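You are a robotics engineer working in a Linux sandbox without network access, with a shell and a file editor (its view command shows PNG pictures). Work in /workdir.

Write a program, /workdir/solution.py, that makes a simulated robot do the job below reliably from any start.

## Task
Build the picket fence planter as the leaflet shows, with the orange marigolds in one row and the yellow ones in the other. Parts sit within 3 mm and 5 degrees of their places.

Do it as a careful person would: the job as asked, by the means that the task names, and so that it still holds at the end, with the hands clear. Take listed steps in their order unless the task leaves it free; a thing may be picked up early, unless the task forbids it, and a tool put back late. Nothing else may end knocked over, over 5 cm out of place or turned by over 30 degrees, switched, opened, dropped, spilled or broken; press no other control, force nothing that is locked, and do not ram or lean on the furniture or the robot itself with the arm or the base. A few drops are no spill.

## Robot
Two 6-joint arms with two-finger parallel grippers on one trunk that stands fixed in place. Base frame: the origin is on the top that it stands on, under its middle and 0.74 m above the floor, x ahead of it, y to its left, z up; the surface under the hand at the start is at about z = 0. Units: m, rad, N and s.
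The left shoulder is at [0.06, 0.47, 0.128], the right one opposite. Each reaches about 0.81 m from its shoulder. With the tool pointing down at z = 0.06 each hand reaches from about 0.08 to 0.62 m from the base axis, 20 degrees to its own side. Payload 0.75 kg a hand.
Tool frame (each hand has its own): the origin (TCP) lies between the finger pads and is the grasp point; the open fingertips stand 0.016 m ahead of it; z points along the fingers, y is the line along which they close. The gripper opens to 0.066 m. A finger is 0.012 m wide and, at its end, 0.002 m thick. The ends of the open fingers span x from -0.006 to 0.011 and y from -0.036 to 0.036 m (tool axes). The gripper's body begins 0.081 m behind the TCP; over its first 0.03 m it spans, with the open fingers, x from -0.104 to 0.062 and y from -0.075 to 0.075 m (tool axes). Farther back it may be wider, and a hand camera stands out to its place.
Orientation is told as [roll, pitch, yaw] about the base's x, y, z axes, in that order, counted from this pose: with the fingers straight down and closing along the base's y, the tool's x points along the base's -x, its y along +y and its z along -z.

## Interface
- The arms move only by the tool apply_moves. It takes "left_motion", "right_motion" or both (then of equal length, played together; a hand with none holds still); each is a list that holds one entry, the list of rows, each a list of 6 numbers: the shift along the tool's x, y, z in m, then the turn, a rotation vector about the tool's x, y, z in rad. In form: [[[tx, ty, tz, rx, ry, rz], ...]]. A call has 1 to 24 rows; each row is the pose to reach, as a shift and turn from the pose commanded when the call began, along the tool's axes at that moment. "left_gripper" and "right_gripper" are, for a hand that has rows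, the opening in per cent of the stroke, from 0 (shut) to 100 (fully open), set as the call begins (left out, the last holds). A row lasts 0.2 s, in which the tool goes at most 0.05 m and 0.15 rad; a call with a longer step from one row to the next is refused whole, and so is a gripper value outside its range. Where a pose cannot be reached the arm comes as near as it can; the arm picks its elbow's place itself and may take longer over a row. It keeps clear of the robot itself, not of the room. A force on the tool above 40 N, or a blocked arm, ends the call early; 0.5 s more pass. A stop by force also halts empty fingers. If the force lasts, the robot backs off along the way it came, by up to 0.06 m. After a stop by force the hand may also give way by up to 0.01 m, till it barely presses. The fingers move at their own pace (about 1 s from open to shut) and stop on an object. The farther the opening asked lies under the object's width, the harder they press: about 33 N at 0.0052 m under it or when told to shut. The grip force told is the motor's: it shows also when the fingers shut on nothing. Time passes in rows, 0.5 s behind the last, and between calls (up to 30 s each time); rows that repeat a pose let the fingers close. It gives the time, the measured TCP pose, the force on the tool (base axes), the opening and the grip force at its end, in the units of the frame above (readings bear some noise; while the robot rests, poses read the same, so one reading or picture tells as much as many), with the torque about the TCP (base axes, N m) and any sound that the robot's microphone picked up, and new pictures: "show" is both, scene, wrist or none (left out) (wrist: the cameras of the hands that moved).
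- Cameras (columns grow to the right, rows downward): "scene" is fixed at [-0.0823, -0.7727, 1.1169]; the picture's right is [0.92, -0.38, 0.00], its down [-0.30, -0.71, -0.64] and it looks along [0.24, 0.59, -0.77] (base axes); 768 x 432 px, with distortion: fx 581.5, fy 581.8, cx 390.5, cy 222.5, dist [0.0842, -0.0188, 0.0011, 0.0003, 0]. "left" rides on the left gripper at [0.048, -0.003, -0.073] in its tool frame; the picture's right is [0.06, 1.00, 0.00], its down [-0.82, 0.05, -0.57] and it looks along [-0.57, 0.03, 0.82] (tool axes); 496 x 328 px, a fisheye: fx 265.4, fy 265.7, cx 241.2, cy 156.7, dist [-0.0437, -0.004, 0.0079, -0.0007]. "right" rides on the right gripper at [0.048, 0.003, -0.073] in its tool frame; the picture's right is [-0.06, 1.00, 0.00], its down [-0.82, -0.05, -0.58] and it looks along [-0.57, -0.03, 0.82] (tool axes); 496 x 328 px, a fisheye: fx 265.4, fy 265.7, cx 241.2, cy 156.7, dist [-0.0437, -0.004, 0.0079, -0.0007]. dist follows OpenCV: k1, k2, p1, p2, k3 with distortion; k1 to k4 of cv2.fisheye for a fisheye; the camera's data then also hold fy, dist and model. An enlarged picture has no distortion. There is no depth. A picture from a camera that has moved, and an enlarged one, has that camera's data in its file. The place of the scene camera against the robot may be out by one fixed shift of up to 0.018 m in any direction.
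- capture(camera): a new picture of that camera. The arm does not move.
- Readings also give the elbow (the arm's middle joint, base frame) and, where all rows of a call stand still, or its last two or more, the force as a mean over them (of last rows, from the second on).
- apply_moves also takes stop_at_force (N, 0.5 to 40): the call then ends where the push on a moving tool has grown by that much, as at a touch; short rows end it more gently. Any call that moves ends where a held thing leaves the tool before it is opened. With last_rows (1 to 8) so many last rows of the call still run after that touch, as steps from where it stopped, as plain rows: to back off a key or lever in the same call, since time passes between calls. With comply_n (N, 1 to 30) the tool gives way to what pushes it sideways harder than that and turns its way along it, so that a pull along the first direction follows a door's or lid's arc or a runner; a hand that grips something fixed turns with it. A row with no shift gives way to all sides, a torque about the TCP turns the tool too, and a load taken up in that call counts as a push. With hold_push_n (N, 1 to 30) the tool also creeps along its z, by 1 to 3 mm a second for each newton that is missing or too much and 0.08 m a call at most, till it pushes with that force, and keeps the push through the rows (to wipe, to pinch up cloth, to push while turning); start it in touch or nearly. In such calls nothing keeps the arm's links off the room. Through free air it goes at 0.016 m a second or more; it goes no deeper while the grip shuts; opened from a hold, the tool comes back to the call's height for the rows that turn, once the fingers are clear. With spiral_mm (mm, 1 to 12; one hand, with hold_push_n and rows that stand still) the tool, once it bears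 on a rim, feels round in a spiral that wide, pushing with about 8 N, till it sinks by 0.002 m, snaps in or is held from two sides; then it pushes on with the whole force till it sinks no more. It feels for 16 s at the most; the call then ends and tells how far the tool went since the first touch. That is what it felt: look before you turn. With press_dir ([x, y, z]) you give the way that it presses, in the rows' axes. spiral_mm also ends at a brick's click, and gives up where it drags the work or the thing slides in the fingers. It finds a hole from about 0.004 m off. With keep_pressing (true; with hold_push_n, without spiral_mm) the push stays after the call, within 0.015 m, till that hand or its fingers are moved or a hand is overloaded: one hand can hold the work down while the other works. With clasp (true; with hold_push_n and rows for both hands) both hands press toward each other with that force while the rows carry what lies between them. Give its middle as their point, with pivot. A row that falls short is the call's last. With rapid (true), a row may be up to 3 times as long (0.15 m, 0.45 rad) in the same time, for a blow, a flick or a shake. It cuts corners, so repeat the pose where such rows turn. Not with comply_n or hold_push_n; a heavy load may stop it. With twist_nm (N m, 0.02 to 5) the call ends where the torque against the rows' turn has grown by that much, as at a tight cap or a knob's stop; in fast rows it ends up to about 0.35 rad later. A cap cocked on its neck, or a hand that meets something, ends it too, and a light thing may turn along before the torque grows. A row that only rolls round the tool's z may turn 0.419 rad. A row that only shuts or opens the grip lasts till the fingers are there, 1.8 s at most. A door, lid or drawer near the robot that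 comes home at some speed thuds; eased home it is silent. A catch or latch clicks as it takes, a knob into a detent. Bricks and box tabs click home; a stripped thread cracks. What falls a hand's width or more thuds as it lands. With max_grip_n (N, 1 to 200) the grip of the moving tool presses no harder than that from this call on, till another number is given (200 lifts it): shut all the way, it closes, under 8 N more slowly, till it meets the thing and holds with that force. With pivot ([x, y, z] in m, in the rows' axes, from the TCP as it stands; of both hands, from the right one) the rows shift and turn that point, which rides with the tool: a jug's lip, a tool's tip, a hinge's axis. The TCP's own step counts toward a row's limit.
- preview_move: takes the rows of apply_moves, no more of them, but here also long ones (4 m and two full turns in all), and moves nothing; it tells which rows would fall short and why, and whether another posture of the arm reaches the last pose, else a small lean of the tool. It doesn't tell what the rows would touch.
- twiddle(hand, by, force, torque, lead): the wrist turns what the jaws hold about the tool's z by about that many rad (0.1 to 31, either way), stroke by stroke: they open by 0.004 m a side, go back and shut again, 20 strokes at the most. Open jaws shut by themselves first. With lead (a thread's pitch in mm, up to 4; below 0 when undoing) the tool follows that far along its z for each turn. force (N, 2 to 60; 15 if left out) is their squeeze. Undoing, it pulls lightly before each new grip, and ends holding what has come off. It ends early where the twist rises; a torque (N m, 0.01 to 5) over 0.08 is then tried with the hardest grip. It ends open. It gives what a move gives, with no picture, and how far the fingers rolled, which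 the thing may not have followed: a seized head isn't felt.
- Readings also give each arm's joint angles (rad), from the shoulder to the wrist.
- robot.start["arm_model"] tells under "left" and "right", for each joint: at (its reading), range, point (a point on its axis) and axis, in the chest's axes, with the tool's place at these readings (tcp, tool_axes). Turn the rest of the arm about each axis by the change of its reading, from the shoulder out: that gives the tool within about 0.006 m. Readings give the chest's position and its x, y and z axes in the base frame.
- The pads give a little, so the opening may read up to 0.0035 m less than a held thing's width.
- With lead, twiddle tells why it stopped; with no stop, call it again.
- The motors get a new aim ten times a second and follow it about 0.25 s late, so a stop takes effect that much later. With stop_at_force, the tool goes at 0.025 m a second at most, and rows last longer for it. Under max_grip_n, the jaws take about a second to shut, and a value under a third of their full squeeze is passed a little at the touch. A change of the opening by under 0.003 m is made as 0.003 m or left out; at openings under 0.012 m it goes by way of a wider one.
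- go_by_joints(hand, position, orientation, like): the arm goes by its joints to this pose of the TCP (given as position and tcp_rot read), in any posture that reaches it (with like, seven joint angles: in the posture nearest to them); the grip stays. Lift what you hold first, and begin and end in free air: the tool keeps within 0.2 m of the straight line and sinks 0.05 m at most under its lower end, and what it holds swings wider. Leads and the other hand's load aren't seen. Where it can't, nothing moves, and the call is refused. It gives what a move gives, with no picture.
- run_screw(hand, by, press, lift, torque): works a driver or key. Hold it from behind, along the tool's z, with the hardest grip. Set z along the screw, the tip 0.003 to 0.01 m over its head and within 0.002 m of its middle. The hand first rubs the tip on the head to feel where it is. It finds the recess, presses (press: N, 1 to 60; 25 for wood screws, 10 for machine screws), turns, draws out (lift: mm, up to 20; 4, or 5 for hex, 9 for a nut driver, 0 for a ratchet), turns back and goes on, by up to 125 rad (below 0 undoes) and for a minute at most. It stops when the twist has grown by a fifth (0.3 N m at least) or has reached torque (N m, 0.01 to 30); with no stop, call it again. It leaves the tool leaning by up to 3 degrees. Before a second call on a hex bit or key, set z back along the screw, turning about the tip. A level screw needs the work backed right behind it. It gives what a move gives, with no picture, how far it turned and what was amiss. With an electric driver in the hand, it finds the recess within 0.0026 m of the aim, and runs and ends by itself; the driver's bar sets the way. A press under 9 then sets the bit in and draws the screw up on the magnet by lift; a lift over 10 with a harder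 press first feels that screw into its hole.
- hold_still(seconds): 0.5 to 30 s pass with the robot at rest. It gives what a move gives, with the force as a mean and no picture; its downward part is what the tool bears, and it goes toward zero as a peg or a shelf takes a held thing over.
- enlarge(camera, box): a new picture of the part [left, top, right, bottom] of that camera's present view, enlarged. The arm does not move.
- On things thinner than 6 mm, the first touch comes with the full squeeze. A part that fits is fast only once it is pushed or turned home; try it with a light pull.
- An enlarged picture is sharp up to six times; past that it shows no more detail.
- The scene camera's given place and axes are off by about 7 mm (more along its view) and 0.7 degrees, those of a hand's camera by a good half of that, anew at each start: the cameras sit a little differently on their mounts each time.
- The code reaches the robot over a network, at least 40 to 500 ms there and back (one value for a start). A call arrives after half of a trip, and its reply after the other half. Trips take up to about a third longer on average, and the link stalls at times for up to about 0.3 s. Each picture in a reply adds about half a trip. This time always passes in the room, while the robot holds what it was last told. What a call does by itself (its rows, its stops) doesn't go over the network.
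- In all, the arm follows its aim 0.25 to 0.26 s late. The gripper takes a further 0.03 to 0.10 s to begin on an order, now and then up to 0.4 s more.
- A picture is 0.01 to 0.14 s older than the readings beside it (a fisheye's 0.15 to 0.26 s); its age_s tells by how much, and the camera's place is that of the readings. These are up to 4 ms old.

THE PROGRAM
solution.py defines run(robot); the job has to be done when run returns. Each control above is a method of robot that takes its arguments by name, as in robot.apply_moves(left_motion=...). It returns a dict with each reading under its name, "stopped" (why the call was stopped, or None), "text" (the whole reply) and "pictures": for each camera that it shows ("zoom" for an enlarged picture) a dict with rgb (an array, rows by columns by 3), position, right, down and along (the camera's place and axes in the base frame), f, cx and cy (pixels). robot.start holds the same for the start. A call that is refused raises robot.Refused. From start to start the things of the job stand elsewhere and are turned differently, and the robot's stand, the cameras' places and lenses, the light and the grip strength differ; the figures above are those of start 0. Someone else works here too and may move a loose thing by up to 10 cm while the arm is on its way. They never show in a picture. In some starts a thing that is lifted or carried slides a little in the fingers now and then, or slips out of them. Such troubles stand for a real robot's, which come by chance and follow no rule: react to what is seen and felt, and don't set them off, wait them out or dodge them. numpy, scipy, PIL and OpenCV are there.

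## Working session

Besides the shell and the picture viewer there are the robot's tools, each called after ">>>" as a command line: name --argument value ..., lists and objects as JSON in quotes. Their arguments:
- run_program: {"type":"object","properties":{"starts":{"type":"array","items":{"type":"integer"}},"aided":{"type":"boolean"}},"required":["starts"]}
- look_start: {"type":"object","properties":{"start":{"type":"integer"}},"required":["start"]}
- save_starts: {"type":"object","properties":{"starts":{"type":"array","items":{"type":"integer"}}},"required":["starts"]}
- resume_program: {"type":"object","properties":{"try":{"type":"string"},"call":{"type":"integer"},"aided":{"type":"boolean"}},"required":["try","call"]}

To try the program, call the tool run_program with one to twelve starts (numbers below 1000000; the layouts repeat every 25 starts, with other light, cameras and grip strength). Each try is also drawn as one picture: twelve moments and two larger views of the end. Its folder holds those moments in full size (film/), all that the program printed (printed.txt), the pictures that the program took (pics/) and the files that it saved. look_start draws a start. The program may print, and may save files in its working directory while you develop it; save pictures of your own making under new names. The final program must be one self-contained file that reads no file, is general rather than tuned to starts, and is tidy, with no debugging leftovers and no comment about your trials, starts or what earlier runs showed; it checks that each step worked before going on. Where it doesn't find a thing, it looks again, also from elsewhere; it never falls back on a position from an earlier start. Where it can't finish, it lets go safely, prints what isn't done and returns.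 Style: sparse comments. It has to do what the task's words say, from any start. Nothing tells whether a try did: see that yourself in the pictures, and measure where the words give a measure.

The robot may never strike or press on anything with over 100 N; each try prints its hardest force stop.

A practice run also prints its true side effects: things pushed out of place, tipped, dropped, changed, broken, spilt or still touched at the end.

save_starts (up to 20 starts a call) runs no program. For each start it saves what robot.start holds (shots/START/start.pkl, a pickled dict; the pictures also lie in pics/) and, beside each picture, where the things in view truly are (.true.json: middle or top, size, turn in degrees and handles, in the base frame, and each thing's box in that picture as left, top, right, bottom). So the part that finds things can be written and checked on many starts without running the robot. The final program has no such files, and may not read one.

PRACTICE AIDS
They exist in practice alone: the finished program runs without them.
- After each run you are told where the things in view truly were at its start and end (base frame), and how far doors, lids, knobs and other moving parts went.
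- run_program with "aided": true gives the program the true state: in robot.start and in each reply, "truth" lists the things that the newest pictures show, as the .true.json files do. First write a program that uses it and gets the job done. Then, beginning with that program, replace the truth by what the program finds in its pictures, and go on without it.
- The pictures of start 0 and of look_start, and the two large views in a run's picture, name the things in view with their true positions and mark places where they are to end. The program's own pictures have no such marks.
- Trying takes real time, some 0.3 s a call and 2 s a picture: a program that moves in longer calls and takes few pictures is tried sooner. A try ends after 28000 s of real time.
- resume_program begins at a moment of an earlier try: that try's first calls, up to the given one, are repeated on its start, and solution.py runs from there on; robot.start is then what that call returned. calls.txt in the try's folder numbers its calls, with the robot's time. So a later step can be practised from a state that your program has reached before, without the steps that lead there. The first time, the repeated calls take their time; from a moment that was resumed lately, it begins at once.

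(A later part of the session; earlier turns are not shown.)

View /workdir/pics/m.png

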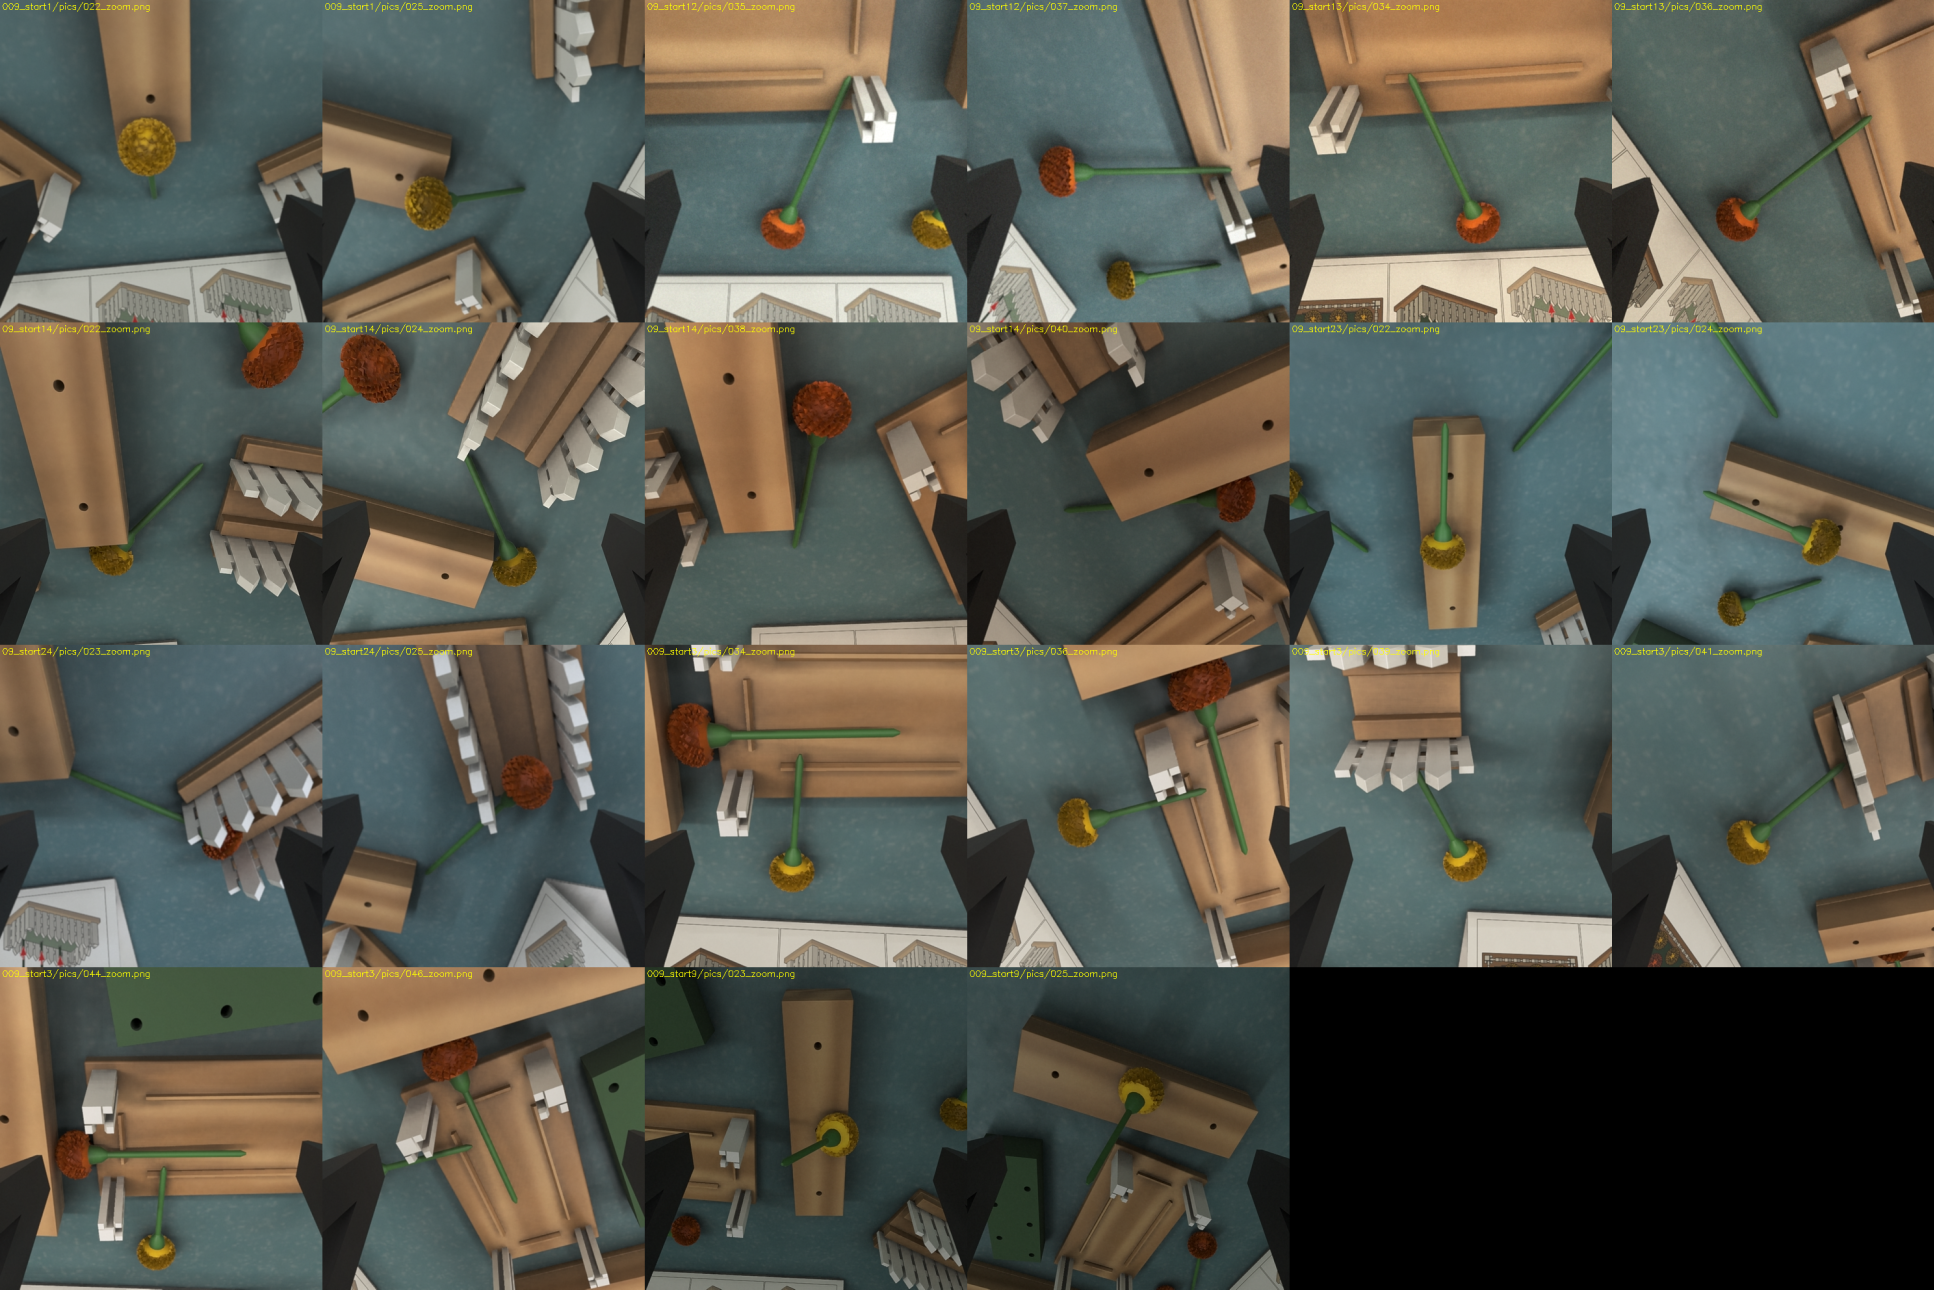

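View /workdir/pics/m2.png

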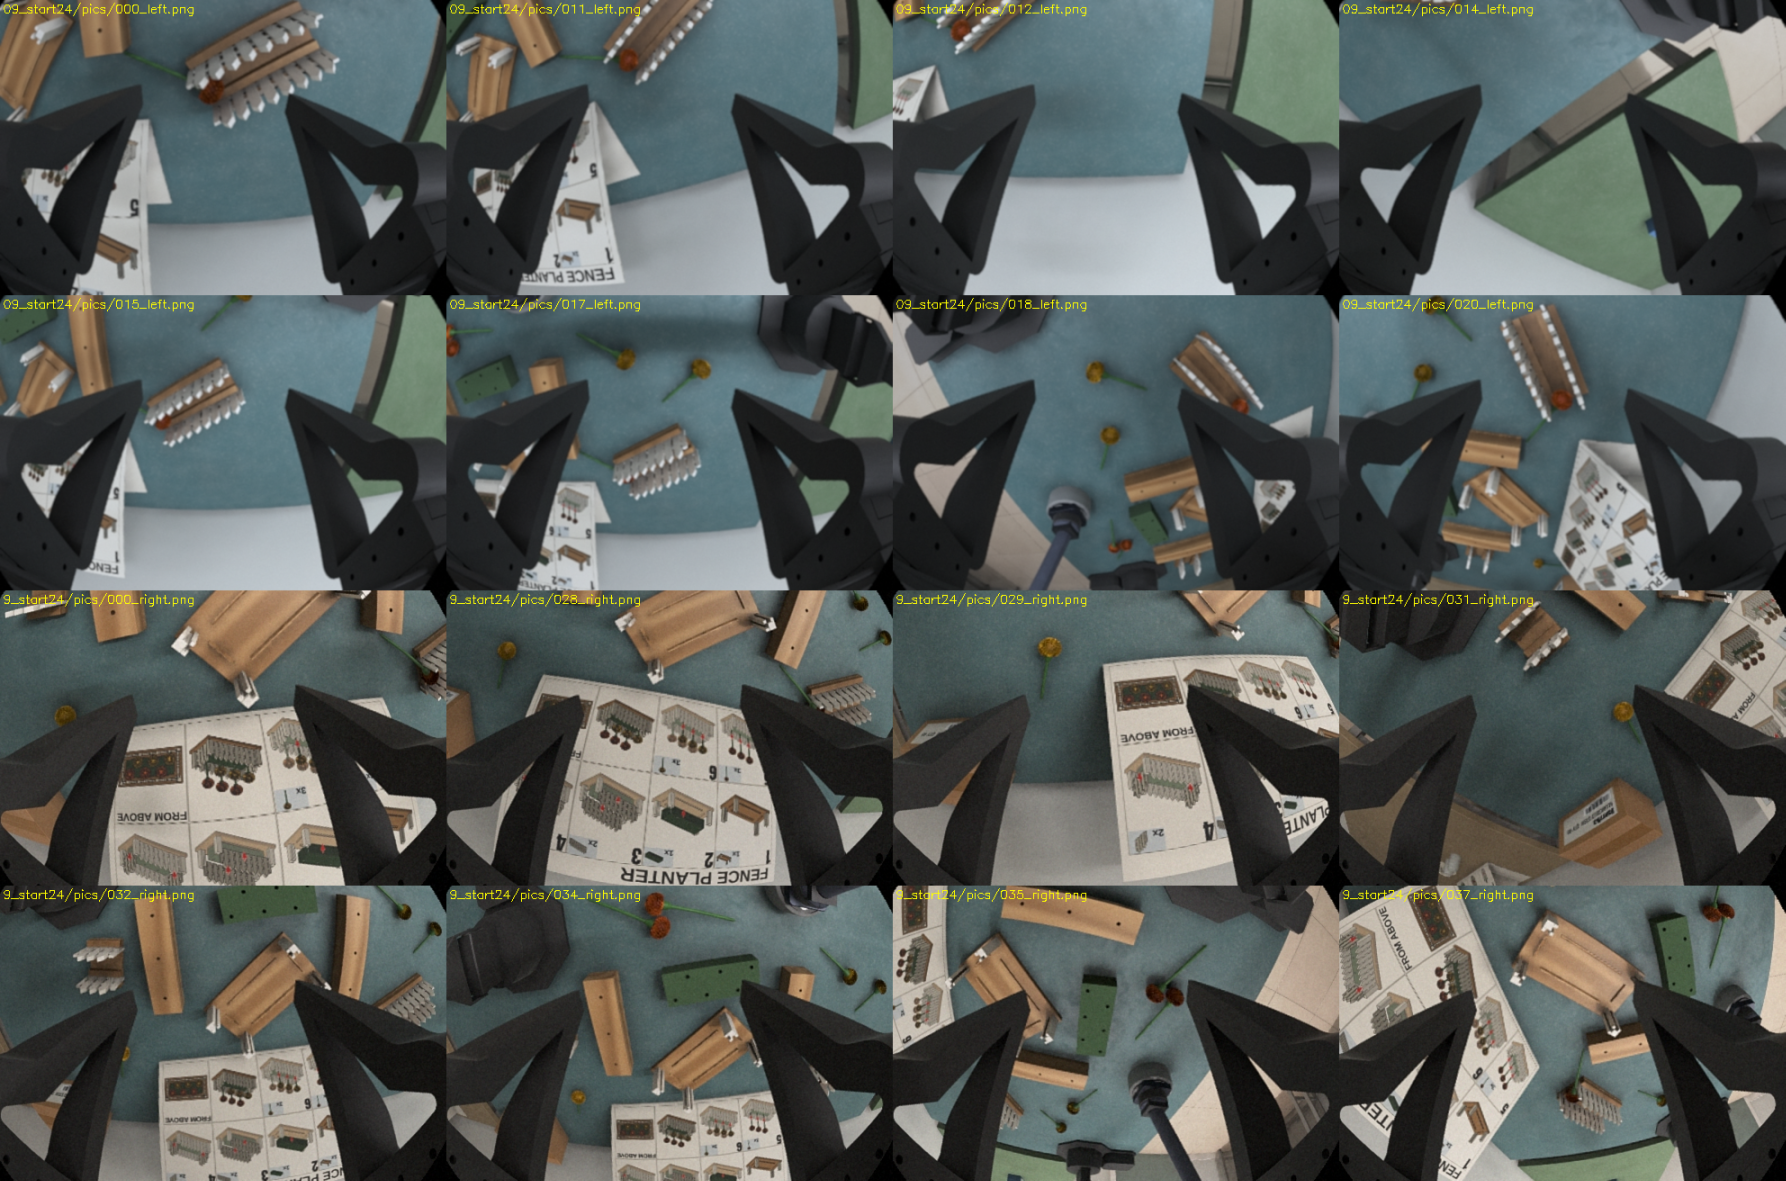

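```bash
cd /workdir && ls -la . src dev runs && wc -l src/* dev/*.py
```

```text
.:
total 44
drwxr-xr-x  8 agent agent 4096 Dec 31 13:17 .
drwxr-xr-x 22 root  root  4096 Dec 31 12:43 ..
drwxr-xr-x  2 agent agent 4096 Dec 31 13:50 dev
drwxr-xr-x  2 agent agent 4096 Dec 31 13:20 pics
drwxr-xr-x 22 agent agent 4096 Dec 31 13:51 runs
drwxr-xr-x 27 agent agent 4096 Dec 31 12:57 shots
-rw-r--r--  1 agent agent 7912 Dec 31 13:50 solution.py
drwxr-xr-x  2 agent agent 4096 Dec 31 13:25 src
drwxr-xr-x  3 agent agent 4096 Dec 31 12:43 start0

dev:
total 1540
drwxr-xr-x 2 agent agent    4096 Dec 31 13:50 .
drwxr-xr-x 8 agent agent    4096 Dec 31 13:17 ..
-rw-r--r-- 1 agent agent    1424 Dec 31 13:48 an4.py
-rw-r--r-- 1 agent agent 1492194 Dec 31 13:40 cal.pkl
-rw-r--r-- 1 agent agent    1058 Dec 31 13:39 cal1.py
-rw-r--r-- 1 agent agent    1342 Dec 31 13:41 cal2.py
-rw-r--r-- 1 agent agent    2271 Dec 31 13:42 cal3.py
-rw-r--r-- 1 agent agent    1549 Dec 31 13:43 cal4.py
-rw-r--r-- 1 agent agent    2066 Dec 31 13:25 cams.pkl
-rw-r--r-- 1 agent agent    1329 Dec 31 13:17 e2.py
-rw-r--r-- 1 agent agent    1584 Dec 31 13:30 e3.py
-rw-r--r-- 1 agent agent     412 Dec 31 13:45 e4.py
-rw-r--r-- 1 agent agent    1130 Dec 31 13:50 e5.py
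-rw-r--r-- 1 agent agent    2333 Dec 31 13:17 explib.py
-rw-r--r-- 1 agent agent    1201 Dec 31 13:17 fit1.py
-rw-r--r-- 1 agent agent    3221 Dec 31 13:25 geo.py
-rw-r--r-- 1 agent agent    3941 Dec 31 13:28 geofit.py
-rw-r--r-- 1 agent agent    1854 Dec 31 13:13 lay.py
-rw-r--r-- 1 agent agent    1172 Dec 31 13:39 lib.py
-rw-r--r-- 1 agent agent     713 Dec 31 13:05 mont.py
-rw-r--r-- 1 agent agent     723 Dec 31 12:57 tab.py

runs:
total 88
drwxr-xr-x 22 agent agent 4096 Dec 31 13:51 .
drwxr-xr-x  8 agent agent 4096 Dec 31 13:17 ..
drwxr-xr-x  3 agent agent 4096 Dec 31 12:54 002_start1
drwxr-xr-x  4 agent agent 4096 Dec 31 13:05 004_start0
drwxr-xr-x  4 agent agent 4096 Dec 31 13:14 005_start0
drwxr-xr-x  4 agent agent 4096 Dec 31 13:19 006_start0
drwxr-xr-x  4 agent agent 4096 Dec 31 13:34 007_start13
drwxr-xr-x  4 agent agent 4096 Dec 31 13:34 007_start20
drwxr-xr-x  4 agent agent 4096 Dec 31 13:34 007_start5
drwxr-xr-x  4 agent agent 4096 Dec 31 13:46 008_start4
drwxr-xr-x  4 agent agent 4096 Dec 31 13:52 009_start1
drwxr-xr-x  4 agent agent 4096 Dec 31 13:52 009_start10
drwxr-xr-x  4 agent agent 4096 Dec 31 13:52 009_start12
drwxr-xr-x  4 agent agent 4096 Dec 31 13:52 009_start13
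drwxr-xr-x  4 agent agent 4096 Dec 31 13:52 009_start14
drwxr-xr-x  4 agent agent 4096 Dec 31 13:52 009_start2
drwxr-xr-x  4 agent agent 4096 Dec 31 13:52 009_start20
drwxr-xr-x  4 agent agent 4096 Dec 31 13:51 009_start23
drwxr-xr-x  4 agent agent 4096 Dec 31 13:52 009_start24
drwxr-xr-x  4 agent agent 4096 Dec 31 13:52 009_start3
drwxr-xr-x  4 agent agent 4096 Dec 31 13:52 009_start4
drwxr-xr-x  4 agent agent 4096 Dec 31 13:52 009_start9

src:
total 24
drwxr-xr-x 2 agent agent 4096 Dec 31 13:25 .
drwxr-xr-x 8 agent agent 4096 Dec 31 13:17 ..
-rw-r--r-- 1 agent agent 4449 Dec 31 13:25 a_geom.py
-rw-r--r-- 1 agent agent 7538 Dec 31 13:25 b_vision.py
  150 src/a_geom.py
  155 src/b_vision.py
   22 dev/an4.py
   21 dev/cal1.py
   26 dev/cal2.py
   39 dev/cal3.py
   28 dev/cal4.py
   27 dev/e2.py
   33 dev/e3.py
    8 dev/e4.py
   18 dev/e5.py
   44 dev/explib.py
   29 dev/fit1.py
   50 dev/geo.py
   59 dev/geofit.py
   34 dev/lay.py
   23 dev/lib.py
   13 dev/mont.py
   12 dev/tab.py
  791 total
```

```bash
cd /workdir && cat src/a_geom.py src/b_vision.py
```

```text
"""Builds the picket fence planter with two arms, guided by the hand cameras."""
import itertools
from collections import namedtuple

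import cv2
import numpy as np
from scipy import ndimage
from scipy.optimize import least_squares
from scipy.spatial import ConvexHull
from scipy.spatial.transform import Rotation

PI = np.pi
EX, EY, EZ = np.eye(3)
DOWN = np.diag([-1.0, 1.0, -1.0])
PIXEL_ORIGIN = 0.5
norm = np.linalg.norm
Fit = namedtuple("Fit", "pose info share count")


# ---------------------------------------------------------------- geometry

def vec(*values):
    return np.array(values, float)


def unit(v):
    return v / (norm(v, axis=-1, keepdims=True) + 1e-12)


def wrap(angle, period=2 * PI):
    return (angle + period / 2) % period - period / 2


def rot(v):
    return cv2.Rodrigues(np.array(v, float))[0]


def rotvec(R):
    return Rotation.from_matrix(R).as_rotvec()


def pose(p=(0, 0, 0), R=None):
    T = np.eye(4)
    T[:3, 3] = p
    if R is not None:
        T[:3, :3] = R
    return T


def flat(x, y, yaw, z=0.0):
    return pose((x, y, z), rot(EZ * yaw))


def yaw_of(T):
    return np.arctan2(T[1, 0], T[0, 0])


def heading(yaw):
    return vec(np.cos(yaw), np.sin(yaw), 0)


def inv(T):
    return pose(-T[:3, :3].T @ T[:3, 3], T[:3, :3].T)


def place(T, points):
    return np.asarray(points) @ T[:3, :3].T + T[:3, 3]


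def twist(x):
    return pose(x[:3], rot(x[3:6]))


def untwist(T):
    return np.r_[T[:3, 3], rotvec(T[:3, :3])]


def shifted(T, by):
    return pose(T[:3, 3] + by, T[:3, :3])


def blend(A, B, s):
    return A @ twist(untwist(inv(A) @ B) * s)


def swing(a, b):
    """The least rotation that takes direction a to direction b."""
    axis = np.cross(a, b)
    return rot(unit(axis) * np.arctan2(norm(axis), a @ b))


def frame(z, x):
    z = unit(z)
    y = unit(np.cross(z, x))
    return np.column_stack([np.cross(y, z), y, z])


class Chain:
    """Waist, shoulder, elbow and a spherical wrist; the left arm's signs are unmirrored."""
    JOINTS = [0, 1, 3, 4, 5, 6]

    def __init__(self, model, chest):
        points = np.array(model["point"]) + chest
        mirror = model["axis"][0][2]
        self.signs = vec(mirror, 1, 1, mirror, 1, mirror)
        self.limits = np.array(model["range"])[self.JOINTS]
        self.shoulder = points[1]
        upper = points[3] - points[1]
        self.upper = norm(upper)
        self.fore = norm(points[5] - points[3])
        self.hand = norm(np.array(model["tcp"]) + chest - points[5])
        self.crook = np.arctan2(upper @ heading(mirror * model["at"][0]), upper[2]) - model["at"][1]

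    def links(self, q):
        out = heading(q[0])
        a, b = q[1] + self.crook, q[1] + q[2]
        elbow = self.shoulder + self.upper * (out * np.sin(a) + EZ * np.cos(a))
        wrist = elbow + self.fore * (out * np.sin(b) + EZ * np.cos(b))
        R = rot(EZ * q[0]) @ rot(EY * b) @ rot(EZ * q[3]) @ rot(EY * q[4]) @ rot(EZ * q[5])
        return elbow, wrist, pose(wrist + self.hand * R[:, 2], R)

    def forward(self, q):
        return self.links(q)[2]

    def jacobian(self, q):
        elbow, wrist, T = self.links(q)
        side, fore = heading(q[0] + PI / 2), unit(wrist - elbow)
        axes = np.array([EZ, side, side, fore, rot(fore * q[3]) @ side, T[:3, 2]])
        levers = T[:3, 3] - np.array([self.shoulder, self.shoulder, elbow, wrist, wrist, wrist])
        return np.vstack([np.cross(axes, levers).T, axes.T])

    def stretch(self, T):
        return norm(T[:3, 3] - self.hand * T[:3, 2] - self.shoulder)

    def inverse(self, T, margin=0.0):
        """Joint angles with the wrist bent forward, or None where they leave their range."""
        w = T[:3, 3] - self.hand * T[:3, 2] - self.shoulder
        cosine = (w @ w - self.upper ** 2 - self.fore ** 2) / (2 * self.upper * self.fore)
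        if abs(cosine) >= 1:
            return None
        bend = np.arccos(cosine)
        a = np.arctan2(np.hypot(w[0], w[1]), w[2])
        a -= np.arctan2(self.fore * np.sin(bend), self.upper + self.fore * cosine)
        waist = np.arctan2(w[1], w[0])
        M = (rot(EZ * waist) @ rot(EY * (a + bend))).T @ T[:3, :3]
        q = vec(waist, a - self.crook, bend + self.crook, np.arctan2(M[1, 2], M[0, 2]),
                np.arccos(np.clip(M[2, 2], -1, 1)), np.arctan2(M[2, 1], -M[2, 0]))
        if np.any(q < self.limits[:, 0] + margin) or np.any(q > self.limits[:, 1] - margin):
            return None
        return q


# ---------------------------------------------------------------- pictures

class View:
    """One picture with its lens; points are given in the camera's frame."""

    def __init__(self, picture):
        self.rgb = picture["rgb"]
        self.size = vec(self.rgb.shape[1], self.rgb.shape[0])
        self.f = picture["f"]
        self.scale = vec(self.f, picture.get("fy", self.f))
        self.centre = vec(picture["cx"], picture["cy"]) - PIXEL_ORIGIN
        self.lens, self.dist = picture.get("model"), picture.get("dist")
        axes = np.column_stack([picture["right"], picture["down"], picture["along"]])
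        self.told = pose(picture["position"], rot(rotvec(axes)))
        self.smooth = cv2.GaussianBlur(self.rgb.astype(np.float32), (0, 0), 0.8)

    def bend(self, a):
        k, s = self.dist, a * a
        if self.lens == "fisheye":
            return 1 + s * (k[0] + s * (k[1] + s * (k[2] + s * k[3])))
        s = np.minimum(s, 1.5)
        return 1 + s * (k[0] + s * k[1]) if self.lens else 1 + 0 * s

    def project(self, P):
        off = norm(P[..., :2], axis=-1, keepdims=True) + 1e-12
        a = np.arctan2(off, P[..., 2:]) if self.lens == "fisheye" else off / np.maximum(P[..., 2:], 1e-4)
        return P[..., :2] / off * a * self.bend(a) * self.scale + self.centre

    def rays(self, pixels):
        u = (np.asarray(pixels, float) - self.centre) / self.scale
        a = off = norm(u, axis=-1, keepdims=True) + 1e-12
        for _ in range(5):
            a = off / self.bend(a)
        if self.lens != "fisheye":
            a = np.arctan(a)
        return np.concatenate([u / off * np.sin(a), np.cos(a)], axis=-1)

    def inside(self, pixels, margin=2):
        return np.all((pixels >= margin) & (pixels <= self.size - 1 - margin), axis=-1)


def sample(image, pixels):
    """Values at an (n, m, 2) array of pixel places."""
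    return cv2.remap(image, pixels.astype(np.float32), None, cv2.INTER_LINEAR, borderMode=cv2.BORDER_REPLICATE)


class Shape:
    """A union of convex solids, with points spread along its edges."""

    def __init__(self, solids, step=0.004):
        self.corners = np.vstack(solids)
        self.solids = [np.array(s, float) for s in solids]
        faces = [self.faces(s) for s in self.solids]
        most = max(map(len, faces))
        self.planes = np.array([np.vstack([f] + [f[:1]] * (most - len(f))) for f in faces])
        points, along = [], []
        for corners, planes in zip(self.solids, faces):
            on = np.abs(corners @ planes[:, :3].T + planes[:, 3]) < 1e-7
            for i, j in itertools.combinations(range(len(corners)), 2):
                edge = corners[j] - corners[i]
                if (on[i] & on[j]).sum() >= 2 and norm(edge) > 0.0028:
                    n = max(2, int(norm(edge) / step))
                    points += [corners[i] + edge * (k + 1) / (n + 1) for k in range(n)]
                    along += [unit(edge)] * n
        points, along = np.array(points), np.array(along)
        u = unit(np.cross(along, vec(0.31, 0.57, 0.76)))
        turn = np.arange(24)[:, None, None] * PI / 12
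        ring = points + 1e-4 * (u * np.cos(turn) + np.cross(along, u) * np.sin(turn))
        buried = np.sum([self.distance(r) < 0 for r in ring], axis=0)
        real = (np.abs(buried - 12) > 0) & (buried < 23)
        self.points, self.along = points[real], along[real]

    @staticmethod
    def faces(corners):
        planes = ConvexHull(corners).equations
        return planes[np.unique(np.round(planes, 5) + 0.0, axis=0, return_index=True)[1]]

    def add_circle(self, centre, radius, n=12):
        out = np.array([heading(a) for a in np.arange(n) * 2 * PI / n])
        self.points = np.vstack([self.points, centre + radius * out])
        self.along = np.vstack([self.along, np.cross(EZ, out)])

    def distance(self, points):
        """A lower bound on the distance to the shape, negative inside."""
        return (self.planes[..., :3] @ points.T + self.planes[..., 3:]).max(axis=1).min(axis=0)

    def hides(self, eye, points, grow=-2e-5):
        at_eye = (self.planes[..., :3] @ eye + self.planes[..., 3] - grow)[..., None].astype(np.float32)
        rate = self.planes[..., :3].astype(np.float32) @ (points - eye).T.astype(np.float32) + 1e-12
        cross = -at_eye / rate
        enter = np.where(rate < 0, cross, 0).max(axis=1)
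        leave = np.where(rate > 0, cross, 1).min(axis=1)
        return np.any(np.maximum(enter, 0) < np.minimum(leave, 1), axis=0)


def visible_edges(view, shape, T, blockers=()):
    """Edge points in sight; blockers are (shape, pose in the camera, margin)."""
    P = place(T, shape.points)
    index = np.flatnonzero(view.inside(view.project(P), 4) & (P[:, 2] > 0.01))
    index = index[norm(np.cross(unit(P[index]), shape.along[index] @ T[:3, :3].T), axis=1) > 0.25]
    for other, at, grow in [(shape, T, -2e-5), *blockers]:
        back = inv(at)
        index = index[~other.hides(back[:3, 3], place(back, P[index]), grow)]
    return index


def edge_frames(view, shape, index, T):
    P = place(T, shape.points[index])
    across = unit(np.cross(P, shape.along[index] @ T[:3, :3].T))
    pixels = view.project(P)
    tangent = unit(view.project(P + 1e-5 * shape.along[index] @ T[:3, :3].T) - pixels)
    normal = tangent[:, ::-1] * (1, -1)
    gain = np.sum((view.project(P + 1e-5 * across) - pixels) * normal, axis=1) / 1e-5
    across = across @ T[:3, :3]
    return pixels, normal, gain[:, None] * np.hstack([across, np.cross(shape.points[index], across)])


def edge_peaks(view, pixels, normal, reach):
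    """Offsets and strengths of the contrast peaks across each edge point."""
    steps = np.arange(-reach - 2, reach + 3)
    line = pixels[:, None] + steps[None, :, None] * normal[:, None]
    side = (normal[:, ::-1] * (1, -1))[:, None]
    profile = sum(sample(view.smooth, line + k * side) for k in (-1.5, 0, 1.5)) / 3
    level = profile[:, 1:-1].mean(axis=2) + 40
    slope = norm(profile[:, 2:] - profile[:, :-2], axis=2)
    a, b, c = slope[:, :-2], slope[:, 1:-1], slope[:, 2:]
    offset = steps[2:-2] + np.clip(0.5 * (a - c) / np.minimum(a - 2 * b + c, -1e-6), -0.5, 0.5)
    strength = np.clip((b / level[:, 1:-1] - 0.025) / 0.08, 0, 1) * ((b >= a) & (b > c))
    return offset, strength


def fit_edges(view, shape, T, blockers=(), spread=(0.01, 0.05), reaches=(8, 4, 2), prior=None):
    """Refines a pose in the camera; returns it, its information and the share of edges found."""
    prior = T if prior is None else prior
    stiff = np.diag(1 / np.repeat(spread, 6 // len(spread)) ** 2)
    info, found = np.zeros((6, 6)), np.zeros(0)
    for reach in reaches:
        index = visible_edges(view, shape, T, blockers)
        if len(index) < 12:
            return Fit(T, np.zeros((6, 6)), 0.0, 0)
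        pixels, normal, J = edge_frames(view, shape, index, T)
        offset, strength = edge_peaks(view, pixels, normal, int(1.5 * reach) + 1)
        drift, x, rows = untwist(inv(prior) @ T), np.zeros(6), np.arange(len(index))
        for width in np.geomspace(reach, max(reach / 3, 0.7), 6):
            miss = offset - (J @ x)[:, None]
            vote = strength * np.exp(-0.5 * (miss / width) ** 2)
            best = vote.argmax(axis=1)
            found = vote[rows, best]
            weight = found / max(width, 1.0) ** 2
            info = J.T @ (J * weight[:, None])
            x = np.linalg.solve(info + stiff, J.T @ (weight * offset[rows, best]) - stiff @ drift)
        T = T @ twist(x)
    return Fit(T, info, found.mean(), len(found))
```

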